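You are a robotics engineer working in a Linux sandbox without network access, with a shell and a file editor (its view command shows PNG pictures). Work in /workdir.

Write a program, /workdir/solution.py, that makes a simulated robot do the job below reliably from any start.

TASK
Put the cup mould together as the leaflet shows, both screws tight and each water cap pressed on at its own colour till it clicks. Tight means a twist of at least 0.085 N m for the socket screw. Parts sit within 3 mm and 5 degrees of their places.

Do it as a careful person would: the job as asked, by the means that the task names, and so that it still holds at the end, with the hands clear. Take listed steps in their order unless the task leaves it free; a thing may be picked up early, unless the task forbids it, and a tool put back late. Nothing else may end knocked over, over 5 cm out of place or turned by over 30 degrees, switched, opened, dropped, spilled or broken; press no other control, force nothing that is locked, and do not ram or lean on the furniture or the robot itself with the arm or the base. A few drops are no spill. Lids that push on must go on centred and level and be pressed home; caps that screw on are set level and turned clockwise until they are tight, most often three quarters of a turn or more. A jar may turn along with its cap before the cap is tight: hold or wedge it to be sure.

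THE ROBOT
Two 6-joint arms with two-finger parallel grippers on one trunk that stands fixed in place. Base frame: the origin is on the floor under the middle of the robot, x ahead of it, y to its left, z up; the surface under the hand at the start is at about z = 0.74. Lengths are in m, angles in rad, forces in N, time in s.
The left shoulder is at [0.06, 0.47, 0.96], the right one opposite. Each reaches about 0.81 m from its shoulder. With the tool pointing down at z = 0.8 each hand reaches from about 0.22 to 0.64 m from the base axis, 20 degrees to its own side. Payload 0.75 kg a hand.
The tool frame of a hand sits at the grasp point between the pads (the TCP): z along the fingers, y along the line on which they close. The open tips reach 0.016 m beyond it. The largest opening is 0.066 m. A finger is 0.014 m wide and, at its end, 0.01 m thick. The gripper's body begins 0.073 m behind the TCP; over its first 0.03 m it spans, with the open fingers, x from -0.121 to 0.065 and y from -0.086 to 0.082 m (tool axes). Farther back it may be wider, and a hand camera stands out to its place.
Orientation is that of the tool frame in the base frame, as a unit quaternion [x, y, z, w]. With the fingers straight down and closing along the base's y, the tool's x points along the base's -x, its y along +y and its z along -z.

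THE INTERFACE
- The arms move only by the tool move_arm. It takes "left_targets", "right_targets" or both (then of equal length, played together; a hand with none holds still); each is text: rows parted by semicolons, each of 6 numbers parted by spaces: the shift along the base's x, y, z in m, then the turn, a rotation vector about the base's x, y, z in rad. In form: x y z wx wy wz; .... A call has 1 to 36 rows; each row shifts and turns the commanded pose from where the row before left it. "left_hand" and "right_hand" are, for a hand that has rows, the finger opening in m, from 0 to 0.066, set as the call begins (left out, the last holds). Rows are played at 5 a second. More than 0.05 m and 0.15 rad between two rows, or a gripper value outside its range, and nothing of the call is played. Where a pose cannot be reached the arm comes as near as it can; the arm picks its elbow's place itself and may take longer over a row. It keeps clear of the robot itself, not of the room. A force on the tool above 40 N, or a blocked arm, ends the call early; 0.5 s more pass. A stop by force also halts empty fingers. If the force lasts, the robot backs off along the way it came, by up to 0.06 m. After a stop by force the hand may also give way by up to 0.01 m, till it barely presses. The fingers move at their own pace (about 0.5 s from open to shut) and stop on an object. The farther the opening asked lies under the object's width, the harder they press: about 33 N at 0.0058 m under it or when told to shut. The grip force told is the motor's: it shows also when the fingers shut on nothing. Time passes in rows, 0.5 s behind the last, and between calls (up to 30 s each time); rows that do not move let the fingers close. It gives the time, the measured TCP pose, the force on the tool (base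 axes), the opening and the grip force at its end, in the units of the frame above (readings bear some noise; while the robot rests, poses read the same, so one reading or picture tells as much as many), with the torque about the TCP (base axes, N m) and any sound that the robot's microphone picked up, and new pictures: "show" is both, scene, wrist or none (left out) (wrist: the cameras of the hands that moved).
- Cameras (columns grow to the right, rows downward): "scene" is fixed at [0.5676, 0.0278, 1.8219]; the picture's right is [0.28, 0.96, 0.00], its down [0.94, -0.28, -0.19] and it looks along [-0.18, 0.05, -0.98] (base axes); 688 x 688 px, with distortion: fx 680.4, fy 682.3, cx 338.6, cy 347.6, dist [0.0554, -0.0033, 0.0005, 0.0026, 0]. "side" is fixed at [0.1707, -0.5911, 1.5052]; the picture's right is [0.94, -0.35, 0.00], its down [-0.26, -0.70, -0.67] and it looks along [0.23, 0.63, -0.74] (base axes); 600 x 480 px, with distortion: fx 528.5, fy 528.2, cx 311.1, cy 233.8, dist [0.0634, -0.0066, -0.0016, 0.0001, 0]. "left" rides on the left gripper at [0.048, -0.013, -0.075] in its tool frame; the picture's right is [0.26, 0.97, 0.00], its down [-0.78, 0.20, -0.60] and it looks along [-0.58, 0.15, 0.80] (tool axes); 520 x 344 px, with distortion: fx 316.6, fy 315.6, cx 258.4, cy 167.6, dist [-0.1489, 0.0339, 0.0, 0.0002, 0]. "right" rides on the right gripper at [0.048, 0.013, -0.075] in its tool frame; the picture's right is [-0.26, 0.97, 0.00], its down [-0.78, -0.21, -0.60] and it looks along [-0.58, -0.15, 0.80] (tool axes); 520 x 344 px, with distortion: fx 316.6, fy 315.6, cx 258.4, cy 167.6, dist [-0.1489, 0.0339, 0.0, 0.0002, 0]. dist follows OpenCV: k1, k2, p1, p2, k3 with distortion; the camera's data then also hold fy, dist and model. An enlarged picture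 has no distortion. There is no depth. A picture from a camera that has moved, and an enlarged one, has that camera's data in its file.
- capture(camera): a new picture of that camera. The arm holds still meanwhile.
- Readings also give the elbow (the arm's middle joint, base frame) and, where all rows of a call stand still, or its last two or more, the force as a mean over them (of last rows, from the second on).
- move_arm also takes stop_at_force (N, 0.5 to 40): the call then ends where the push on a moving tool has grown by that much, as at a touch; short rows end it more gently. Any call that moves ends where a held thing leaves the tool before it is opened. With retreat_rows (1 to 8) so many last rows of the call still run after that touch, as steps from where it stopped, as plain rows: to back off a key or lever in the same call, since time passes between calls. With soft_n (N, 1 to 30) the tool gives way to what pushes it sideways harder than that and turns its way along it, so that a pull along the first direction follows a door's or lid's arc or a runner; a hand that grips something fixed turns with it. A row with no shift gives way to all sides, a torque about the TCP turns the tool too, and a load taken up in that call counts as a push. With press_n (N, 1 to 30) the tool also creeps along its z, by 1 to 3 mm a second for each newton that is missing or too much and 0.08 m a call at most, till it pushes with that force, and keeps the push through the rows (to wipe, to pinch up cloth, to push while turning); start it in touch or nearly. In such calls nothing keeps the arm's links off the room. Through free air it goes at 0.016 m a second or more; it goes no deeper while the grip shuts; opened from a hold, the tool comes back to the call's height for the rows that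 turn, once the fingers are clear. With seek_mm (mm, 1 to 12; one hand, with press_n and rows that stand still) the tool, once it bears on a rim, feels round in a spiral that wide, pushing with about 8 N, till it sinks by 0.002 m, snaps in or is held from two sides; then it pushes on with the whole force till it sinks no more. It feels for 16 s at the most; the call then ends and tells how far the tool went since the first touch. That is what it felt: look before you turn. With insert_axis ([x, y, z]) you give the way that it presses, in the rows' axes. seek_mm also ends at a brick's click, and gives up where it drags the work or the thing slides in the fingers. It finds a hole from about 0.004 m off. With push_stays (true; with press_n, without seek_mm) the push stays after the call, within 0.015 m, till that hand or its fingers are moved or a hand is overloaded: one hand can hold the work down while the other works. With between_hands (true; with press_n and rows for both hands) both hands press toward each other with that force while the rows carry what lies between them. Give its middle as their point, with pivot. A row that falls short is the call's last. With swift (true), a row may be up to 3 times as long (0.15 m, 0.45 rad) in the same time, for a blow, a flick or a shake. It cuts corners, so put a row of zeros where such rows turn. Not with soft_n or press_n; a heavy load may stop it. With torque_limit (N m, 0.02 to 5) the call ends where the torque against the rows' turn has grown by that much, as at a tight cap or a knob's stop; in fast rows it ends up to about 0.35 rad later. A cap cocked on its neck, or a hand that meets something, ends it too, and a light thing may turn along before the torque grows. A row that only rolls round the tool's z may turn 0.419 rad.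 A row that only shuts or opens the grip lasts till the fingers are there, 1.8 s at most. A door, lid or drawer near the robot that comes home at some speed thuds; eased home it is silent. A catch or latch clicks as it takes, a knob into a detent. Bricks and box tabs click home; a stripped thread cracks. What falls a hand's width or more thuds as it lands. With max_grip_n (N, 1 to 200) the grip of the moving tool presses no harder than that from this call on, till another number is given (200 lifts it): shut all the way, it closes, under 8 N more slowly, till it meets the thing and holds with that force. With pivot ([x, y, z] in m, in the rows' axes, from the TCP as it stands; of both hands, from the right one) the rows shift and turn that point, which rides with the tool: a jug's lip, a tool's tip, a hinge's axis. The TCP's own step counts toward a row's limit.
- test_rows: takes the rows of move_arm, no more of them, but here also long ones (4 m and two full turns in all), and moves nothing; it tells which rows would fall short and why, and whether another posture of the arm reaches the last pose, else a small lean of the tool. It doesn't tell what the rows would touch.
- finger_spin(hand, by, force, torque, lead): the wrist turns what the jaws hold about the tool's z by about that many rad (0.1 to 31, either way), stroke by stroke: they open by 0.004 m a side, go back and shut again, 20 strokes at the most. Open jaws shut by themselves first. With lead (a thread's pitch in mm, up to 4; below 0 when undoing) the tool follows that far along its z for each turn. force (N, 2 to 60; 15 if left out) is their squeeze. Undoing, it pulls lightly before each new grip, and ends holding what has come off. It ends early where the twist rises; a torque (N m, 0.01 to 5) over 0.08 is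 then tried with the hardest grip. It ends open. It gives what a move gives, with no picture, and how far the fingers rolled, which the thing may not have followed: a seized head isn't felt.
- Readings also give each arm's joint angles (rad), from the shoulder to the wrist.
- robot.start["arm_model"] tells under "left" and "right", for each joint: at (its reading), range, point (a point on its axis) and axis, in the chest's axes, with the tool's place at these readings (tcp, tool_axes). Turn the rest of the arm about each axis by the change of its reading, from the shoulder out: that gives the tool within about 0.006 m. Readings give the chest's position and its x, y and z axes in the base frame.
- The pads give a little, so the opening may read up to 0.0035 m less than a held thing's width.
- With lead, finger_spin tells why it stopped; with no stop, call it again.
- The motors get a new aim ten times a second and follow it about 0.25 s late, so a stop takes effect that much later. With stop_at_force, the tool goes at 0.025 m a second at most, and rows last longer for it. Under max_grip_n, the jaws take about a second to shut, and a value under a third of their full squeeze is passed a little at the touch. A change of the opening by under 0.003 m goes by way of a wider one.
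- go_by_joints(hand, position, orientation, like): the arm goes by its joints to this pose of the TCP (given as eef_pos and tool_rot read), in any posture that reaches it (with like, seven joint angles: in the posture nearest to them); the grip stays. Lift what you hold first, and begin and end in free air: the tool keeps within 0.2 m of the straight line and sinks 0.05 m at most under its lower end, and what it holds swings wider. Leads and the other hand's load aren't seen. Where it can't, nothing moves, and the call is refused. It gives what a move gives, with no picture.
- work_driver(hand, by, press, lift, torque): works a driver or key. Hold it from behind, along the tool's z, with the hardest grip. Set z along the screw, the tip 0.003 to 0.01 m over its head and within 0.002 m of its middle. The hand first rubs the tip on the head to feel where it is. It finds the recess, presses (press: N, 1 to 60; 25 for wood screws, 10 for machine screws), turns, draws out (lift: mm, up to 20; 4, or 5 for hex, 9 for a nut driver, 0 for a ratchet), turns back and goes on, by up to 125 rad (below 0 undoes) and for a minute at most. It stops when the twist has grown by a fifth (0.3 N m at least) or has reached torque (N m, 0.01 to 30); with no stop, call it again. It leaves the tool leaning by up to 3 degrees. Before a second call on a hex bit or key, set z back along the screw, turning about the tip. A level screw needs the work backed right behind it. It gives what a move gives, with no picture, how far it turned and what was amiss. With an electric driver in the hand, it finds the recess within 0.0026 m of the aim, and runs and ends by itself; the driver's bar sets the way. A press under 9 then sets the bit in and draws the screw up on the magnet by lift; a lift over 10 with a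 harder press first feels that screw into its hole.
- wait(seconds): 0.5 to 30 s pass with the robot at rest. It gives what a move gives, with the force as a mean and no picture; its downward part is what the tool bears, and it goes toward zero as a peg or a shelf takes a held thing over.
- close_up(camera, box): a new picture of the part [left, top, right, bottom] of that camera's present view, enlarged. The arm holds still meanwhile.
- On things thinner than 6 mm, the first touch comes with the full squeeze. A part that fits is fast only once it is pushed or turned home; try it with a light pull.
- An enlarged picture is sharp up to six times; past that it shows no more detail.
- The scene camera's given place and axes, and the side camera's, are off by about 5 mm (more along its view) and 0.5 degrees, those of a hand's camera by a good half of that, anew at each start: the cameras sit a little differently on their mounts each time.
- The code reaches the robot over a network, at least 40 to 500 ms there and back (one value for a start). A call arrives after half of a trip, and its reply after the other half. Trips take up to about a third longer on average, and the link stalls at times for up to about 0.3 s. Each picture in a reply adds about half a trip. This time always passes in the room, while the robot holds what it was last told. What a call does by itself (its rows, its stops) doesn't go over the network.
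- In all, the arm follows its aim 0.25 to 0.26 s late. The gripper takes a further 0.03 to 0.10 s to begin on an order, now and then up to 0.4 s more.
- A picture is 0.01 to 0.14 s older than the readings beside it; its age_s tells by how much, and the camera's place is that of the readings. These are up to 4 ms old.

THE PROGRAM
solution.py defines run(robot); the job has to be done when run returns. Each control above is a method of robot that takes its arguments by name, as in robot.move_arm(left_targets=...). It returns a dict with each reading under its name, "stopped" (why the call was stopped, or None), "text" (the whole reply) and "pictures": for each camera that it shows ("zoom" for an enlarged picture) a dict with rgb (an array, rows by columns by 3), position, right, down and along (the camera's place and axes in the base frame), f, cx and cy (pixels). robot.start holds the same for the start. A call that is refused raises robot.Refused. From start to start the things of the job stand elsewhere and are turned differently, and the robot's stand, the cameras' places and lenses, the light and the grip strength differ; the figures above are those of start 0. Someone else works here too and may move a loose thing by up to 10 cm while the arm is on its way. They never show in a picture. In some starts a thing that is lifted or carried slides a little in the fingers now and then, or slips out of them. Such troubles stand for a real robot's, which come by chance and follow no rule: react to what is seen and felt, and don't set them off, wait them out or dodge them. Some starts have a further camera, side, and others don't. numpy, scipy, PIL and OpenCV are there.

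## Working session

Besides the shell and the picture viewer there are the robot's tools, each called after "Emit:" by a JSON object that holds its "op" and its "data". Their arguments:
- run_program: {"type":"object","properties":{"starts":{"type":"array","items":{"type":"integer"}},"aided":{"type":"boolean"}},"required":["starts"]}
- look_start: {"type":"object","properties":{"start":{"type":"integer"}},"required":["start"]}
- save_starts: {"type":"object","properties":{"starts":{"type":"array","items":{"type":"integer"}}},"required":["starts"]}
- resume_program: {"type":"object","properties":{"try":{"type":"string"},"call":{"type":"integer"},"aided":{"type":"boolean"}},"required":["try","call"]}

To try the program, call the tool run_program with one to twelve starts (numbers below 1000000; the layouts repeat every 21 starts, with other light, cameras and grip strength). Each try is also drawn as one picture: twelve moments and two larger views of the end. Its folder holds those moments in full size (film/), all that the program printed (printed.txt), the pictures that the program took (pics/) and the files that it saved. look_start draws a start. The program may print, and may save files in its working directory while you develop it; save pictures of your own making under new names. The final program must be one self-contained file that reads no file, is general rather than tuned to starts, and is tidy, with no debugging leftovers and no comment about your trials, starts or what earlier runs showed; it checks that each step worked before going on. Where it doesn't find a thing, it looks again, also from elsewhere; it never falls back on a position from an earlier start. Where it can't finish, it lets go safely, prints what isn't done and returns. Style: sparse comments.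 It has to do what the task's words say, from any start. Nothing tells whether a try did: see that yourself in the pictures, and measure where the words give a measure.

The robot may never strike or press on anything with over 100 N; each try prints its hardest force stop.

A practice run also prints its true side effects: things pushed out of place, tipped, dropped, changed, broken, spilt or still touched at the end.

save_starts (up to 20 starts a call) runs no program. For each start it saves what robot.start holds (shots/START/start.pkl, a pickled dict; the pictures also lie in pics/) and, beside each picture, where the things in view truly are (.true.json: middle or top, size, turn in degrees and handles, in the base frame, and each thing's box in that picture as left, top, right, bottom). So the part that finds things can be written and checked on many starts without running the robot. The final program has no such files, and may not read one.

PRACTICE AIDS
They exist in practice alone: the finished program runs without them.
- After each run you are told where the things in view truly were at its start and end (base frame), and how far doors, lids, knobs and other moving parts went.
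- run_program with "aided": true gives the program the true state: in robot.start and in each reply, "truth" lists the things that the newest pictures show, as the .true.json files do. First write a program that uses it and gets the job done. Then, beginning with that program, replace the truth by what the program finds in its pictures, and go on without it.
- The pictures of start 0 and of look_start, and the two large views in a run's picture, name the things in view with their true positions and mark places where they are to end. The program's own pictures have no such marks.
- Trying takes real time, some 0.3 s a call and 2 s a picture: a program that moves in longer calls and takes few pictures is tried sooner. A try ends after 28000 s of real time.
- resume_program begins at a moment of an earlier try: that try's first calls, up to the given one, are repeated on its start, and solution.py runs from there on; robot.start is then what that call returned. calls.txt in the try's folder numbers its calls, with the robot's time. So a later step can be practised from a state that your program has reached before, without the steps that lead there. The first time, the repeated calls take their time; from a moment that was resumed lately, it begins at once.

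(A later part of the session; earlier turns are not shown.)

View /workdir/my/z.png

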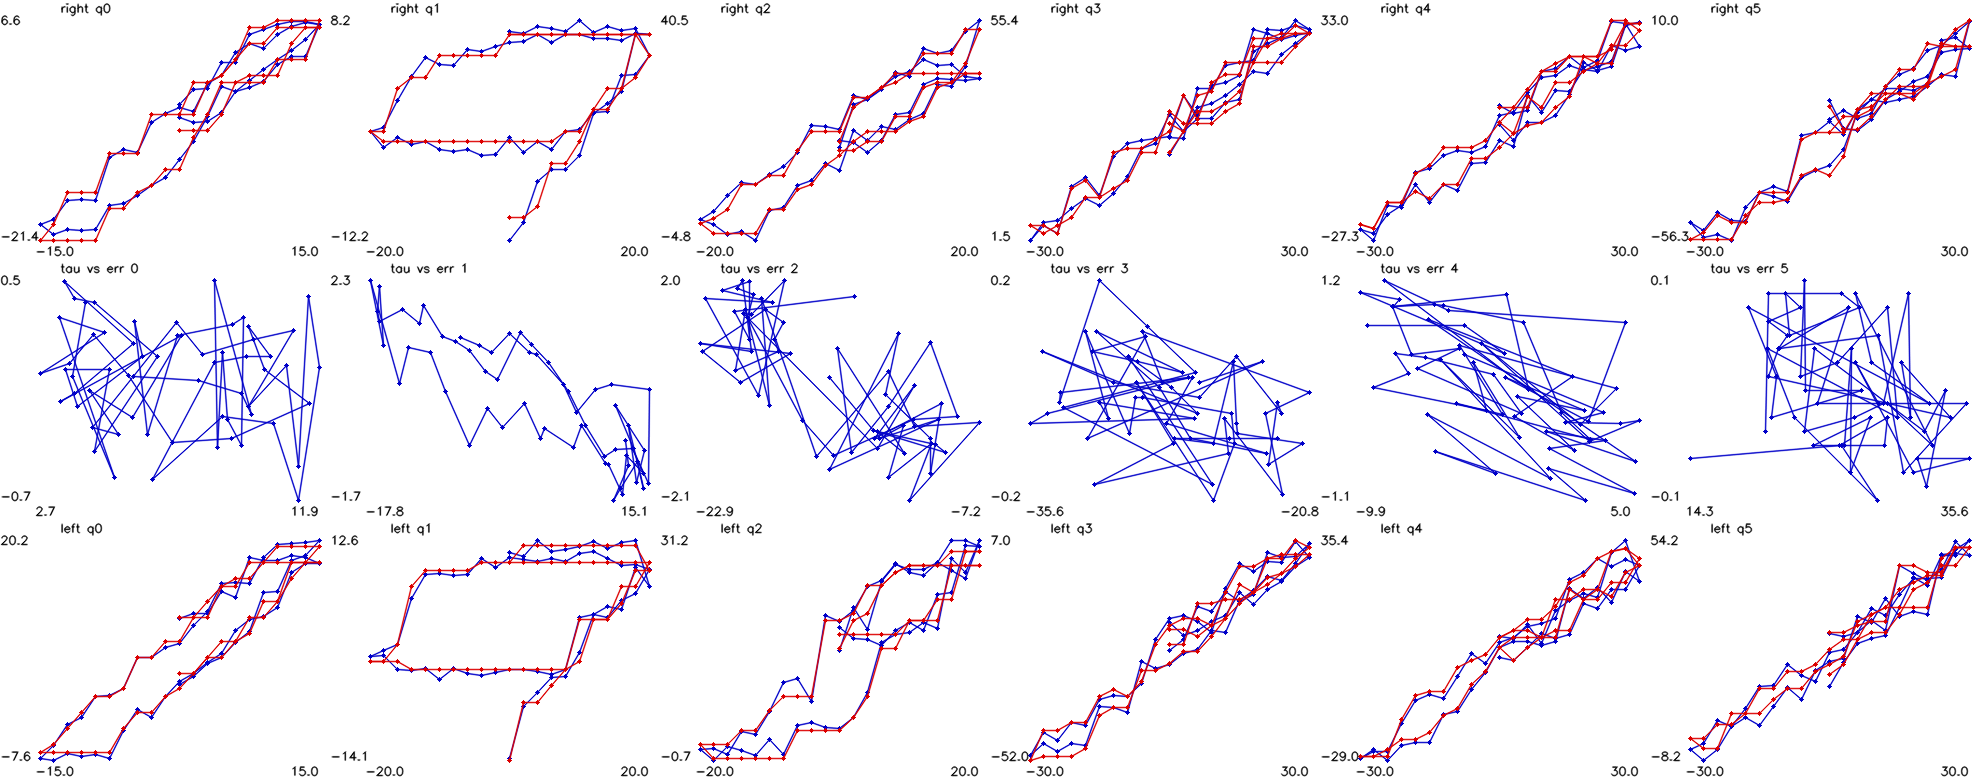

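```bash
cd /workdir && ls -la . src dev runs && cat src/kin.py src/shapes.py src/parts.py
```

```text
.:
total 48
drwxr-xr-x  9 agent agent 4096 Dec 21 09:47 .
drwxr-xr-x 22 root  root  4096 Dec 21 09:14 ..
drwxr-xr-x  2 agent agent 4096 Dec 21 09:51 dev
drwxr-xr-x  2 agent agent 4096 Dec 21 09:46 my
drwxr-xr-x  2 agent agent 4096 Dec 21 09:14 pics
drwxr-xr-x  7 agent agent 4096 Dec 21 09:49 runs
drwxr-xr-x 22 agent agent 4096 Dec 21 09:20 shots
-rw-r--r--  1 agent agent 5358 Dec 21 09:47 solution.py
drwxr-xr-x  2 agent agent 4096 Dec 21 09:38 src
drwxr-xr-x  3 agent agent 4096 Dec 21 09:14 start0

dev:
total 64
drwxr-xr-x 2 agent agent 4096 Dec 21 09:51 .
drwxr-xr-x 9 agent agent 4096 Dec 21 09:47 ..
-rw-r--r-- 1 agent agent  782 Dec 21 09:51 f1.py
-rw-r--r-- 1 agent agent  594 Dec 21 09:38 g1.py
-rw-r--r-- 1 agent agent 3216 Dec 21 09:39 g2.py
-rw-r--r-- 1 agent agent 1920 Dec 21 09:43 g3.py
-rw-r--r-- 1 agent agent 1142 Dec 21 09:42 g4.py
-rw-r--r-- 1 agent agent 1675 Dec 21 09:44 g5.py
-rw-r--r-- 1 agent agent 1302 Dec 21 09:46 g6.py
-rw-r--r-- 1 agent agent  935 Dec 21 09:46 g7.py
-rw-r--r-- 1 agent agent 5189 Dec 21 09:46 geo.py
-rw-r--r-- 1 agent agent   48 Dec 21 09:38 head.py
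-rw-r--r-- 1 agent agent 1020 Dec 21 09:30 kin0.py
-rw-r--r-- 1 agent agent 1707 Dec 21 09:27 meas.py
-rw-r--r-- 1 agent agent  800 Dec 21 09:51 plot.py

runs:
total 28
drwxr-xr-x 7 agent agent 4096 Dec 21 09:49 .
drwxr-xr-x 9 agent agent 4096 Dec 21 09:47 ..
drwxr-xr-x 4 agent agent 4096 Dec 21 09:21 002_start4
drwxr-xr-x 4 agent agent 4096 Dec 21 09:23 003_start12
drwxr-xr-x 4 agent agent 4096 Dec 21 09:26 004_start9
drwxr-xr-x 4 agent agent 4096 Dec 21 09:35 005_start9
drwxr-xr-x 4 agent agent 4096 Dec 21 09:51 006_start9

src:
total 40
drwxr-xr-x 2 agent agent 4096 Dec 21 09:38 .
drwxr-xr-x 9 agent agent 4096 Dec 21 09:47 ..
-rw-r--r-- 1 agent agent 1604 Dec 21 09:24 exp_common.py
-rw-r--r-- 1 agent agent 1864 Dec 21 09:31 exp_common2.py
-rw-r--r-- 1 agent agent 2554 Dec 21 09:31 kin.py
-rw-r--r-- 1 agent agent 2573 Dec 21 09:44 parts.py
-rw-r--r-- 1 agent agent 4737 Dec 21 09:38 shapes.py
-rw-r--r-- 1 agent agent 8071 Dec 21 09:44 vision.py
import numpy as np
from scipy.spatial.transform import Rotation

UP = np.array([0.0, 0.0, 1.0])
SHOULDER = {"left": np.array([0.06, 0.47, 0.96]), "right": np.array([0.06, -0.47, 0.96])}
JOINT_SIGN = {"left": np.array([-1, 1, 1, -1, 1, -1]), "right": np.ones(6)}
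ELBOW = np.array([0.05955, 0.0, 0.3])
FOREARM, HAND = 0.3, 0.1997


def rot(v):
    return Rotation.from_rotvec(np.asarray(v, float)).as_matrix()


def rotvec(R):
    return Rotation.from_matrix(R).as_rotvec()


def rz(a):
    c, s = np.cos(a), np.sin(a)
    return np.array([[c, -s, 0], [s, c, 0], [0, 0, 1.0]])


def ry(a):
    c, s = np.cos(a), np.sin(a)
    return np.array([[c, 0, s], [0, 1.0, 0], [-s, 0, c]])


def pose(R=np.eye(3), p=(0, 0, 0)):
    T = np.eye(4)
    T[:3, :3], T[:3, 3] = R, p
    return T


def inv(T):
    return pose(T[:3, :3].T, -T[:3, :3].T @ T[:3, 3])


def apply(T, X):
    return np.asarray(X) @ T[:3, :3].T + T[:3, 3]


def wrap(a):
    return (a + np.pi) % (2 * np.pi) - np.pi


def chain(side, q):
    """Tool pose, and a point on and the direction of each joint axis."""
    p, R = SHOULDER[side], np.eye(3)
    points, axes = [], []
    links = (None, ELBOW, FOREARM * UP, None, None, HAND * UP)
    for j, link in enumerate(links):
        pitch = j in (1, 2, 4)
        points.append(p)
        axes.append(R[:, 1 if pitch else 2])
        R = R @ (ry if pitch else rz)(q[j])
        if link is not None:
            p = p + R @ link
    return pose(R, p), np.array(points), np.array(axes)


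def fk(side, q):
    return chain(side, q)[0]


def jacobian(side, q):
    T, points, axes = chain(side, q)
    return np.vstack([np.cross(axes, T[:3, 3] - points).T, axes.T])


def stretch(side, T):
    return np.linalg.norm(T[:3, 3] - HAND * T[:3, 2] - SHOULDER[side])


def ik(side, T):
    w = T[:3, 3] - HAND * T[:3, 2] - SHOULDER[side]
    upper, bend = np.linalg.norm(ELBOW), np.arctan2(ELBOW[0], ELBOW[2])
    c = (w @ w - upper ** 2 - FOREARM ** 2) / (2 * upper * FOREARM)
    e = np.arccos(np.clip(c, -1, 1))
    q0 = np.arctan2(w[1], w[0])
    q1 = np.arctan2(np.hypot(w[0], w[1]), w[2]) - np.arctan2(FOREARM * np.sin(e), upper + FOREARM * np.cos(e)) - bend
    q2 = e + bend
    M = (rz(q0) @ ry(q1 + q2)).T @ T[:3, :3]
    return np.array([q0, q1, q2, np.arctan2(M[1, 2], M[0, 2]), np.arccos(np.clip(M[2, 2], -1, 1)),
                     np.arctan2(M[2, 1], -M[2, 0])])


def tool_rot(heading, lean=0.0):
    """Fingers down, the hand camera looking toward heading, the fingers leaning out that way."""
    return rz(heading) @ ry(np.pi - lean)


MM = 0.001
TABLE = 0.74


def circle(r, z, step, centre=(0, 0)):
    a = np.linspace(0, 2 * np.pi, max(12, int(2 * np.pi * r / step)), endpoint=False)
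    c, s = np.cos(a), np.sin(a)
    return np.c_[centre[0] + r * c, centre[1] + r * s, z + 0 * a, -s, c, 0 * a]


def segment(a, b, step):
    a, b = np.asarray(a, float), np.asarray(b, float)
    length = np.linalg.norm(b - a)
    n = max(1, int(length / step))
    t = (np.arange(n) + 0.5)[:, None] / n
    return np.c_[a + t * (b - a), np.tile((b - a) / length, (n, 1))]


class Turned:
    """A body of revolution: its profile as (radius, height) in mm, and circles drawn on it."""

    def __init__(self, profile, marks=(), at=(0, 0, 0)):
        self.profile = np.array(profile, float) * MM
        self.marks = np.array(marks, float).reshape(-1, 2) * MM
        self.at = np.array(at, float) * MM
        r, z = self.profile[:, 0].max(), self.profile[:, 1]
        self.lo, self.hi = self.at + [-r, -r, z.min()], self.at + [r, r, z.max()]
        a, b = self.profile[:-1], self.profile[1:]
        d = (b - a) / np.linalg.norm(b - a, axis=1)[:, None]
        inward = 0.12 * MM * np.c_[-d[:, 1], d[:, 0]]
        self.walls = a + inward + 0.12 * MM * d, b + inward - 0.12 * MM * d

    def curves(self, eye, step):
        eye = eye - self.at
        rims = np.vstack([self.profile[:-1], self.marks])
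        out = [circle(r, z, step) for r, z in rims if r > 0]
        rho, phi = np.hypot(eye[0], eye[1]), np.arctan2(eye[1], eye[0])
        for (r0, z0), (r1, z1) in zip(self.profile[:-1], self.profile[1:]):
            if z1 - z0 < 2.5 * MM:
                continue
            c = (r0 + (r1 - r0) * (eye[2] - z0) / (z1 - z0)) / (rho + 1e-9)
            for a in (phi + np.arccos(c), phi - np.arccos(c)) if abs(c) < 1 else ():
                u = np.array([np.cos(a), np.sin(a), 0])
                out.append(segment(r0 * u + z0 * UP, r1 * u + z1 * UP, step))
        return [c + np.r_[self.at, 0, 0, 0] for c in out]

    def hides(self, P, eye):
        P, D = P - self.at, eye - P
        a, b = self.walls
        dz = np.where(np.abs(D[:, 2:]) < 1e-9, 1e-9, D[:, 2:])
        t0, t1 = (a[:, 1] - P[:, 2:]) / dz, (b[:, 1] - a[:, 1]) / dz
        x0, y0 = P[:, :1] + t0 * D[:, :1], P[:, 1:2] + t0 * D[:, 1:2]
        x1, y1, dr = t1 * D[:, :1], t1 * D[:, 1:2], b[:, 0] - a[:, 0]
        A = x1 * x1 + y1 * y1 - dr * dr + 1e-18
        B = x0 * x1 + y0 * y1 - a[:, 0] * dr
        disc = B * B - A * (x0 * x0 + y0 * y0 - a[:, 0] ** 2)
        hit = np.zeros(len(P), bool)
        for sign in (1, -1):
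            s = (-B + sign * np.sqrt(np.abs(disc))) / A
            t = t0 + s * t1
            hit |= ((disc > 0) & (s >= 0) & (s <= 1) & (t > 0) & (t < 1)).any(1)
        return hit


class Hull:
    """A convex body given by its corners in mm, with the edges that show and upright holes (x, y, diameter)."""

    def __init__(self, corners, lines=(), holes=(), marks=()):
        corners = np.array(corners, float) * MM
        self.planes = np.unique(ConvexHull(corners).equations.round(9), axis=0)
        self.lo, self.hi = corners.min(0), corners.max(0)
        self.lines = np.array(lines, float).reshape(-1, 2, 3) * MM
        self.holes = np.array(holes, float).reshape(-1, 3) * MM
        self.marks = np.array(marks, float).reshape(-1, 3) * MM

    def curves(self, eye, step):
        out = [segment(a, b, step) for a, b in self.lines]
        return out + [circle(d / 2, self.hi[2], step, (x, y)) for x, y, d in np.vstack([self.holes, self.marks])]

    def hides(self, P, eye):
        D = eye - P
        depth, rate = P @ self.planes[:, :3].T + self.planes[:, 3] + 0.15 * MM, D @ self.planes[:, :3].T
        t = -depth / np.where(np.abs(rate) < 1e-12, 1e-12, rate)
        t0 = np.maximum(np.where(rate < 0, t, 0).max(1), 0)
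        t1 = np.minimum(np.where(rate >= 0, t, 1).min(1), 1)
        hit = t0 < t1
        A, B = (P + t0[:, None] * D)[:, :2], (P + t1[:, None] * D)[:, :2]
        for x, y, d in self.holes:
            hit &= np.maximum(np.hypot(*(A - (x, y)).T), np.hypot(*(B - (x, y)).T)) > d / 2 + 0.15 * MM
        return hit


def slab(length, width, z0, z1, holes=(), marks=(), at=(0, 0), foot=True):
    ring = [(at[0] + sx * length / 2, at[1] + sy * width / 2) for sx, sy in ((1, 1), (-1, 1), (-1, -1), (1, -1))]
    top, bottom = [(*p, z1) for p in ring], [(*p, z0) for p in ring]
    lines = [(top[i - 1], top[i]) for i in range(4)]
    if foot:
        lines += [(bottom[i - 1], bottom[i]) for i in range(4)] + list(zip(top, bottom))
    return Hull(top + bottom, lines, holes, marks)


def pair(x, y, d):
    return [(x, y, d), (-x, -y, d)]


def solid(*profile):
    return [(0, profile[0][1]), *profile, (0, profile[-1][1])]


SCREW_HOLE = (57, 17)
NIPPLE = (112, -36)
SHAPES = {
    "core": [Turned(solid((10.8, 0), (12, 1.2), (12, 20), (15, 20), (15, 30), (14, 30), (10.8, 52), (9, 54)))],
    "ring": [Turned([(16.5, 0), (17.9, 0), (19, 1.1), (19, 8.9), (17.9, 10), (16.5, 10), (15.4, 8.9), (15.4, 1.1),
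                     (16.5, 0)])],
    "pillar": [Turned(solid((4.5, 0), (6, 1.5), (6, 68), (4.5, 70)))],
    "insert": [Turned(solid((17.7, 0), (19, 1.3), (19, 27.3), (18.5, 27.8), (9, 27.8), (9, 38), (7.5, 40)))],
    "screw": [Turned(solid((2.3, 0), (3, 0.7), (3, 18), (5, 18), (5, 23.5), (4.5, 24)), [(2.8, 24)])],
    "bush": [Turned(solid((4.9, 0), (6, 1.1), (6, 13.5), (12, 13.5), (12, 24.3), (10.8, 25.5)), [(2.9, 25.5)])],
    "collar": [Turned([(13.6, 0), (22.8, 0), (24, 1.2), (24, 10.8), (22.8, 12), (13.6, 12), (12.4, 10.8), (12.4, 1.2),
                       (13.6, 0)])],
    "cap": [Turned(solid((10.9, 0), (10.9, 17.5), (9.5, 17.5), (9.5, 23.6), (6.5, 27)))],
    "stripper": [slab(170, 52, 0, 10, pair(72, 0, 13.5) + pair(30, 0, 39.6))],
    "cavity": [slab(170, 52, 0, 28, pair(72, 0, 12.9) + pair(30, 0, 38.4) + pair(*SCREW_HOLE, 5.8))],
    "runner": [slab(170, 52, 0, 14, pair(72, 0, 12.8) + pair(30, 0, 19.3) + pair(*SCREW_HOLE, 6.7) + [(0, 0, 12.4)])],
    "base": [slab(180, 64, 12, 32, pair(72, 0, 12.3) + pair(30, 0, 24.3), foot=False),
             slab(267.5, 114.5, 0, 12, marks=[(s * NIPPLE[0], NIPPLE[1], 34) for s in (1, -1)], foot=False),
             *[Turned(solid((4.4, 12), (4.4, 27), (3.4, 28)), at=(s * NIPPLE[0], NIPPLE[1], 0)) for s in (1, -1)]],
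    "rack": [slab(230, 28, 0, 22, [(-95, 0, 13.5), (-50, 0, 13.5), (-10, 0, 13.5), (35, 0, 7), (75, 0, 7)], foot=False)],
}


def fingers(opening, margin=0.0):
    """Both fingers in the tool frame; with a margin they only serve to hide things."""
    out = []
    for s in (1, -1):
        def rim(x0, x1, y0, y1, z):
            corners = ((x1 + margin, y0 - margin), (x0 - margin, y0 - margin), (x0 - margin, y1 + margin),
                       (x1 + margin, y1 + margin))
            return [np.array((x, s * (opening / MM / 2 + y), z)) for x, y in corners]
        tip, mid = rim(-0.9, 9.1, 0, 1.3, 15.3 + margin), rim(-19, 19.6, 4.7, 24.7, -38)
        lines = [(a, a + (b - a) * k) for a, b, k in zip(tip, mid, (0.8, 1, 0.1, 0.6))] + [tip[:2]]
        out.append(Hull(tip + mid, lines))
        if margin:
            out.append(Hull(mid + rim(-25, 26, 5.5, 24, -44) + rim(-28, 29, 6, 24, -50) + rim(-28, 29, 6, 24, -58)
                            + rim(-22, 22, 6, 26, -75)))
    return out
```

```bash
cd /workdir && cat src/vision.py src/exp_common2.py dev/geo.py dev/head.py
```

```text
class View:
    """A picture with its lens; T is the camera's pose in the base frame."""

    def __init__(self, picture):
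        self.rgb = picture["rgb"]
        self.h, self.w = self.rgb.shape[:2]
        self.img = np.sqrt(cv2.GaussianBlur(self.rgb.astype(np.float32), (0, 0), 0.6) + 8) * 16
        self.f = np.array([picture["f"], picture.get("fy", picture["f"])])
        self.c = np.array([picture["cx"], picture["cy"]])
        self.dist = picture.get("dist", np.zeros(5))
        axes = np.c_[picture["right"], picture["down"], picture["along"]]
        self.T = pose(Rotation.from_matrix(axes).as_matrix(), picture["position"])
        self.cache = {}

    def pixels(self, X):
        """Pixels of points given in the camera's own frame."""
        xy = X[..., :2] / np.maximum(X[..., 2:], 1e-4)
        x, y = xy[..., :1], xy[..., 1:]
        r2 = np.minimum(x * x + y * y, 2.0)
        k1, k2, p1, p2 = self.dist[:4]
        shear = np.concatenate([2 * p1 * x * y + p2 * (r2 + 2 * x * x), p1 * (r2 + 2 * y * y) + 2 * p2 * x * y], -1)
        return (xy * (1 + k1 * r2 + k2 * r2 * r2) + shear) * self.f + self.c

    def project(self, X):
        return self.pixels(apply(inv(self.T), X))

    def within(self, uv, margin=3):
        return ((uv > margin) & (uv < (self.w - 1 - margin, self.h - 1 - margin))).all(-1)

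    def sample(self, uv, img=None):
        uv = uv.astype(np.float32)
        return cv2.remap(self.img if img is None else img, uv[..., 0], uv[..., 1], cv2.INTER_LINEAR,
                         borderMode=cv2.BORDER_REPLICATE)

    def ridges(self, slack):
        """Per edge direction, how clear an edge lies within about slack pixels."""
        if slack not in self.cache:
            self.cache[slack] = ridge_maps(self.img, slack)
        return self.cache[slack]


def ridge_maps(img, slack):
    gx, gy = cv2.Sobel(img, -1, 1, 0) / 8, cv2.Sobel(img, -1, 0, 1) / 8
    xx, xy, yy = (gx * gx).sum(2), (gx * gy).sum(2), (gy * gy).sum(2)
    disc = cv2.getStructuringElement(cv2.MORPH_ELLIPSE, (2 * (slack // 2) + 1,) * 2)
    maps = []
    for a in np.arange(8) * np.pi / 8:
        c, s = np.float32(np.cos(a)), np.float32(np.sin(a))
        across = np.maximum(xx * c * c + 2 * xy * c * s + yy * s * s, 0)
        g = np.maximum(np.sqrt(across) - 2 * np.sqrt(np.maximum(xx + yy - across, 0)) - 0.7, 0)
        maps.append(cv2.GaussianBlur(cv2.dilate(g / (g + 4), disc), (0, 0), 0.3 + 0.4 * slack))
    return np.array(maps)


def direction_bins(n):
    return np.round(np.arctan2(n[..., 1], n[..., 0]) * 8 / np.pi).astype(int) % 8


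def hidden(X, eye, bodies):
    """Which of the points X the bodies, (solids, pose) pairs, hide from the eye."""
    out = np.zeros(len(X), bool)
    D = eye - X
    for solids, T in bodies:
        back = inv(T)
        for s in solids:
            C = apply(T, (s.lo + s.hi) / 2) - X
            t = np.clip((C * D).sum(1) / (D * D).sum(1), 0, 1)
            near = ~out & (((C - t[:, None] * D) ** 2).sum(1) < ((s.hi - s.lo) ** 2).sum() / 4)
            if near.any():
                out[near] = s.hides(apply(back, X[near]), apply(back, eye))
    return out


def outline(view, solids, T, others=(), spacing=4.0, margin=3):
    """Points and directions, in the body's own frame, of the edges that the camera sees."""
    eye = view.T[:3, 3]
    own = apply(inv(T), eye)
    E = np.vstack([c for s in solids
                   for c in s.curves(own, spacing * np.linalg.norm(own - (s.lo + s.hi) / 2) / view.f[0])])
    X = apply(T, E[:, :3])
    seen = view.within(view.project(X), margin) & (apply(inv(view.T), X)[:, 2] > 0.01)
    seen[seen] = ~hidden(X[seen], eye, [(solids, T), *others])
    return E[seen]


def pixels_and_normals(view, E, T):
    C = inv(view.T) @ T
    uv = view.pixels(apply(C, E[:, :3]))
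    d = view.pixels(apply(C, E[:, :3] + 1e-4 * E[:, 3:])) - uv
    d /= np.linalg.norm(d, axis=1)[:, None] + 1e-12
    return uv, np.c_[-d[:, 1], d[:, 0]]


def edge_profiles(view, uv, n, reach):
    """Edge strength across each outline point, from -reach to reach in half pixels."""
    s = np.arange(-2 * reach - 2, 2 * reach + 3) / 2
    line = uv[:, None] + s[None, :, None] * n[:, None]
    t = 1.5 * np.c_[n[:, 1], -n[:, 0]][:, None]
    a, b, c = view.sample(line - t), view.sample(line), view.sample(line + t)
    across = np.linalg.norm((a + b + c)[:, 2:] - (a + b + c)[:, :-2], axis=2) / 3
    along = np.linalg.norm(c - a, axis=2)[:, 1:-1] / 3
    return np.maximum(across - along, 0), s[1:-1]


def nearest_edges(view, uv, n, reach):
    """Signed distance to the likeliest edge from each point, and how clear that edge is (0 to 1)."""
    g, s = edge_profiles(view, uv, n, reach)
    mid = g[:, 1:-1]
    clear = mid / (mid + 8)
    merit = np.where((mid >= g[:, :-2]) & (mid > g[:, 2:]) & (mid > 2), clear, 0)
    merit = merit * np.exp(-(s[1:-1] / (0.8 * reach)) ** 2)
    i, k = np.arange(len(uv)), merit.argmax(1)
    a, b, c = g[i, k], g[i, k + 1], g[i, k + 2]
    fine = np.clip(0.5 * (a - c) / np.minimum(a - 2 * b + c, -1e-6), -0.5, 0.5)
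    return s[k + 1] + fine / 2, np.where(merit[i, k] > 0, clear[i, k], 0)


def shift_scores(view, E, T, shifts, slack):
    """How well the outline lies on edges for each of the shifts (base axes)."""
    bins = direction_bins(pixels_and_normals(view, E, T)[1])
    X, maps = apply(inv(view.T) @ T, E[:, :3]), view.ridges(slack)
    scores = []
    for part in np.array_split(shifts @ view.T[:3, :3], 1 + len(shifts) * len(E) // 300000):
        uv = view.pixels((X + part[:, None]).astype(np.float32))
        u, v = np.clip(uv + 0.5, 0, (view.w - 1, view.h - 1)).astype(int).transpose(2, 0, 1)
        scores.append((maps[bins, v, u] * view.within(uv, 0)).mean(1))
    return np.concatenate(scores)


def grid(*axes):
    """All combinations of offsets; each axis is (direction, half range, step)."""
    values = [np.arange(-int(half / step), int(half / step) + 1) * step for _, half, step in axes]
    return np.stack(np.meshgrid(*values), -1).reshape(-1, len(axes)) @ np.array([a[0] for a in axes])


def motion(x, pivot):
    R = rot(x[3:])
    return pose(R, pivot + x[:3] - R @ pivot)


def scene_outline(view, bodies, fixed, spacing):
    """The seen edges of all bodies, in the base frame."""
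    out = [np.zeros((0, 6))]
    for i, (solids, T) in enumerate(bodies):
        E = outline(view, solids, T, [*bodies[:i], *bodies[i + 1:], *fixed], spacing)
        out.append(np.c_[apply(T, E[:, :3]), E[:, 3:] @ T[:3, :3].T])
    return np.vstack(out)


def align(view, bodies, fixed, pivot, spread, reaches=(6, 4, 3, 2, 2), start=np.zeros(6), spacing=3.0):
    """Moves the bodies as one till their edges lie on the picture's.

    spread is the prior: six deviations (shift, turn about the pivot), or a matrix whose columns are
    the likely errors. Gives the motion, the share of edges found, and the motion's covariance."""
    B = np.diag(spread) if np.ndim(spread) == 1 else spread
    u = np.linalg.lstsq(B, start, rcond=None)[0]
    share, H, E = 0.0, np.eye(B.shape[1]), None
    for k, reach in enumerate(reaches):
        D = motion(B @ u, pivot)
        if E is None or k == len(reaches) - 2:
            E = scene_outline(view, [(s, D @ T) for s, T in bodies], fixed, spacing)
            E = np.c_[apply(inv(D), E[:, :3]), E[:, 3:] @ D[:3, :3]]
        if len(E) < 8:
            break
        uv, n = pixels_and_normals(view, E, D)
        d, w = nearest_edges(view, uv, n, reach)
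        X, eps = apply(D, E[:, :3]), 1e-5
        slope = np.stack([((view.project(X + e * eps) - uv) * n).sum(1) / eps for e in np.eye(3)], 1)
        J = np.c_[slope, np.cross(X - apply(D, pivot), slope)] @ B
        step = np.zeros_like(u)
        for _ in range(5):
            weight = w / (1 + ((d - J @ step) / (0.1 + reach / 4)) ** 2)
            H = (J.T * weight) @ J + np.eye(len(u))
            step = np.linalg.solve(H, J.T @ (weight * d) - u)
        u = u + step
        share = np.mean((w > 0.25) & (np.abs(d - J @ step) < 0.9))
    return motion(B @ u, pivot), share, B @ np.linalg.inv(H) @ B.T


import pickle
np.set_printoptions(precision=4,suppress=True,linewidth=160)
def proj(p,X):
    d=np.array(X)-p['position']; x=d@p['right']/(d@p['along']); y=d@p['down']/(d@p['along'])
    k=p['dist']; r2=x*x+y*y; s=1+k[0]*r2+k[1]*r2*r2
    return p['f']*x*s+p['cx'],p['fy']*y*s+p['cy']
def rows(R): return ";".join(" ".join(f"{v:.6f}" for v in r) for r in R)
class XArm:
    def __init__(s,robot,side):
        s.r=robot; s.side=side; s.last=robot.start; s.cmd=s.T()
    def T(s): return pose(Rotation.from_quat(s.last[s.side+'_tool_rot']).as_matrix(),s.last[s.side+'_eef_pos'])
    def q(s): return np.delete(s.last[s.side+'_joint angles'],2)*JOINT_SIGN[s.side]
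    def path(s,Ts,hand=None,**k):
        R=[]
        for T in Ts:
            R.append(np.r_[T[:3,3]-s.cmd[:3,3],rotvec(T[:3,:3]@s.cmd[:3,:3].T)]); s.cmd=T
        k[s.side+'_targets']=rows(R)
        if hand is not None: k[s.side+'_hand']=hand
        s.last=s.r.move_arm(**k)
        if s.last['stopped']: print('STOP',s.last['stopped'])
        return s.last
    def line(s,T,step=0.04,A=None):
        A=s.cmd if A is None else A
        d=T[:3,3]-A[:3,3]; w=rotvec(T[:3,:3]@A[:3,:3].T)
        n=int(max(1,np.ceil(np.linalg.norm(d)/step),np.ceil(np.linalg.norm(w)/0.13)))
        return [pose(rot(w*t)@A[:3,:3],A[:3,3]+d*t) for t in np.arange(1,n+1)/n]
    def go(s,T,step=0.04,tail=0,**k): return s.path(s.line(T,step)+[T]*tail,**k)
    def err(s): T=s.T(); return np.r_[(T[:3,3]-s.cmd[:3,3])*1000,np.degrees(rotvec(T[:3,:3]@s.cmd[:3,:3].T))].round(2)
    def qerr(s): return ((ik(s.side,s.T())-ik(s.side,s.cmd))*1000).round(1)
    def force(s): return np.array(s.last[s.side+'_contact_force'])
    def tau(s): return (jacobian(s.side,s.q()).T@np.r_[s.force(),s.last[s.side+'_wrist_torque']]).round(2)
def head(side,p): d=np.array(p)-SHOULDER[side]; return np.arctan2(d[1],d[0])
rad=np.radians
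import pickle,sys
exec(''.join(open(f).read() for f in ('dev/head.py','src/kin.py','src/shapes.py','src/parts.py','src/vision.py')))
np.set_printoptions(precision=4,suppress=True,linewidth=160)
def fitgen(view,solids,T,basis,others=(),reaches=(12,8,5,3,2,2,2)):
    for reach in reaches:
        E=outline(view,solids,T,others,3); uv,n=pixels_and_normals(view,E,T); d,w=nearest_edges(view,uv,n,reach)
        def mv(x): return pose(rot(x[3:])@T[:3,:3],T[:3,3]+x[:3])
        J=np.stack([((pixels_and_normals(view,E,mv(np.eye(6)[b]*1e-5))[0]-uv)*n).sum(1)/1e-5 for b in basis],1)
        x=np.zeros(len(basis))
        for it in range(5):
            ww=w/(1+((d-J@x)/(reach/4))**2); x=np.linalg.lstsq(J*np.sqrt(ww)[:,None],d*np.sqrt(ww),rcond=None)[0]
        X=np.zeros(6); X[list(basis)]=x; T=mv(X)
    return T
def coarse(view,solids,T,R=60,others=()):
    E=outline(view,solids,T,others,4); uv,n=pixels_and_normals(view,E,T)
    gx=cv2.Sobel(view.img,-1,1,0)/8; gy=cv2.Sobel(view.img,-1,0,1)/8
    S=np.zeros((2*R+1,2*R+1)); maps={}
    for (u,v),m in zip(uv.round().astype(int),n):
        b=int(round(np.arctan2(m[1],m[0])/np.pi*8))%8
        if b not in maps:
            c,s=np.cos(b*np.pi/8),np.sin(b*np.pi/8); r=np.maximum(np.linalg.norm(gx*c+gy*s,axis=2)-np.linalg.norm(gx*s-gy*c,axis=2),0)
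            maps[b]=np.pad(cv2.GaussianBlur(r/(r+6),(0,0),1.5),R)
        S+=maps[b][v:v+2*R+1,u:u+2*R+1]
    j,i=np.unravel_index(S.argmax(),S.shape)
    return np.array([i-R,j-R])
def shift_plane(view,T,duv):
    p=T[:3,3]; J=np.stack([(view.project(p+e*1e-4)-view.project(p))/1e-4 for e in np.eye(3)[:2]],1)
    return pose(T[:3,:3],p+np.r_[np.linalg.solve(J,duv),0])
def draw(view,items,scale=1,crop=None,others=()):
    im=cv2.resize(view.rgb,None,fx=scale,fy=scale,interpolation=cv2.INTER_CUBIC)
    for k,(solids,T) in enumerate(items):
        E=outline(view,solids,T,[b for j,b in enumerate(items) if j!=k]+list(others),4/scale); uv=pixels_and_normals(view,E,T)[0]
        for u,v in (uv+.5)*scale-.5: cv2.circle(im,(int(u*16),int(v*16)),12,(0,255,0),-1,cv2.LINE_AA,4)
    if crop is not None:
        (u,v),h=crop; u,v=int(u*scale),int(v*scale); im=np.pad(im,((h,h),(h,h),(0,0)))[v:v+2*h,u:u+2*h]
    return im
NAME={'copper core':'core','brass stripper ring':'ring','guide pillar':'pillar','steel cavity insert':'insert','socket screw':'screw','sprue bush':'bush','wide locating ring':'collar','blue water cap':'cap','blue stripper plate':'stripper','thick cavity plate':'cavity','black runner plate':'runner'}
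def dimfit(build,p0,obs,prior=1.0,reaches=(10,8,6,5,4,3,3,2,2),verbose=True):
    """obs: list of [view,T,sigma6,others]"""
    names=list(p0); x=np.array([p0[k] for k in names],float); x0=x.copy(); T0=[o[1].copy() for o in obs]
    acc=[np.zeros(6) for o in obs]
    for reach in reaches:
        rows=[];res=[];ws=[]
        for k,o in enumerate(obs):
            view,T,sig=o[:3]; others=o[3] if len(o)>3 else []
            own=apply(inv(T),view.T[:3,3]); S=build(**dict(zip(names,x)))
            steps=[3*np.linalg.norm(own-(s.lo+s.hi)/2)/view.f[0] for s in S]
            def allc(x): return np.vstack([c for s,st in zip(build(**dict(zip(names,x))),steps) for c in s.curves(own,st)])
            E=allc(x); X=apply(T,E[:,:3]); seen=view.within(view.project(X))&~hidden(X,view.T[:3,3],[(S,T),*others])
            E=E[seen]; uv,n=pixels_and_normals(view,E,T); d,w=nearest_edges(view,uv,n,reach)
            J=np.zeros((len(E),len(x)+6*len(obs)))
            for i in range(len(x)):
                for eps in (1e-4,-1e-4):
                    xx=x.copy(); xx[i]+=eps; E2=allc(xx)
                    if len(E2)==len(seen): break
                J[:,i]=((pixels_and_normals(view,E2[seen],T)[0]-uv)*n).sum(1)/eps
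            for b in range(6):
                e=np.eye(6)[b]*1e-6
                J[:,len(x)+6*k+b]=((pixels_and_normals(view,E,pose(rot(e[3:])@T[:3,:3],T[:3,3]+e[:3]))[0]-uv)*n).sum(1)/1e-6
            rows.append(J);res.append(d);ws.append(w)
        J=np.vstack(rows);d=np.concatenate(res);w=np.concatenate(ws)
        sig=np.r_[np.ones(len(x))*prior,np.concatenate([o[2] for o in obs])]; off=np.r_[x-x0,np.concatenate(acc)]
        u=np.zeros(J.shape[1])
        for it in range(6):
            ww=w/(1+((d-J@u)/(reach/4))**2)
            H=(J*ww[:,None]).T@J+np.diag(1/sig**2); u=np.linalg.solve(H,J.T@(ww*d)-off/sig**2)
        x=x+u[:len(x)]
        for k,o in enumerate(obs):
            e=u[len(x)+6*k:][:6]; acc[k]+=e; o[1]=pose(rot(e[3:])@o[1][:3,:3],o[1][:3,3]+e[:3])
    sd=np.sqrt(np.diag(np.linalg.inv(H)))
    if verbose: print(' '.join(f'{k}={v:.2f}({s:.2f})' for k,v,s in zip(names,x,sd)),'rms',np.sqrt((ww*(d-J@u)**2).sum()/ww.sum()).round(2))
    return dict(zip(names,x))
SIG=np.array([.02,.02,.006,.01,.01,.05])
def toolT(r,side): return pose(Rotation.from_quat(r[side+'_tool_rot']).as_matrix(),r[side+'_eef_pos'])
import json,glob
def truth(i):
    seen={}
    for f in glob.glob(f'shots/{i%21}/pics/*.true.json'):
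        for x in json.load(open(f))['things']: seen[(x['name'],tuple(x['centre']))]=x
    return [(NAME[x['name']],pose(rz(np.radians(x['yaw'])),[*x['centre'][:2],x['foot_top_z'][0]])) for x in seen.values()]
import cv2
from scipy.spatial import ConvexHull
```

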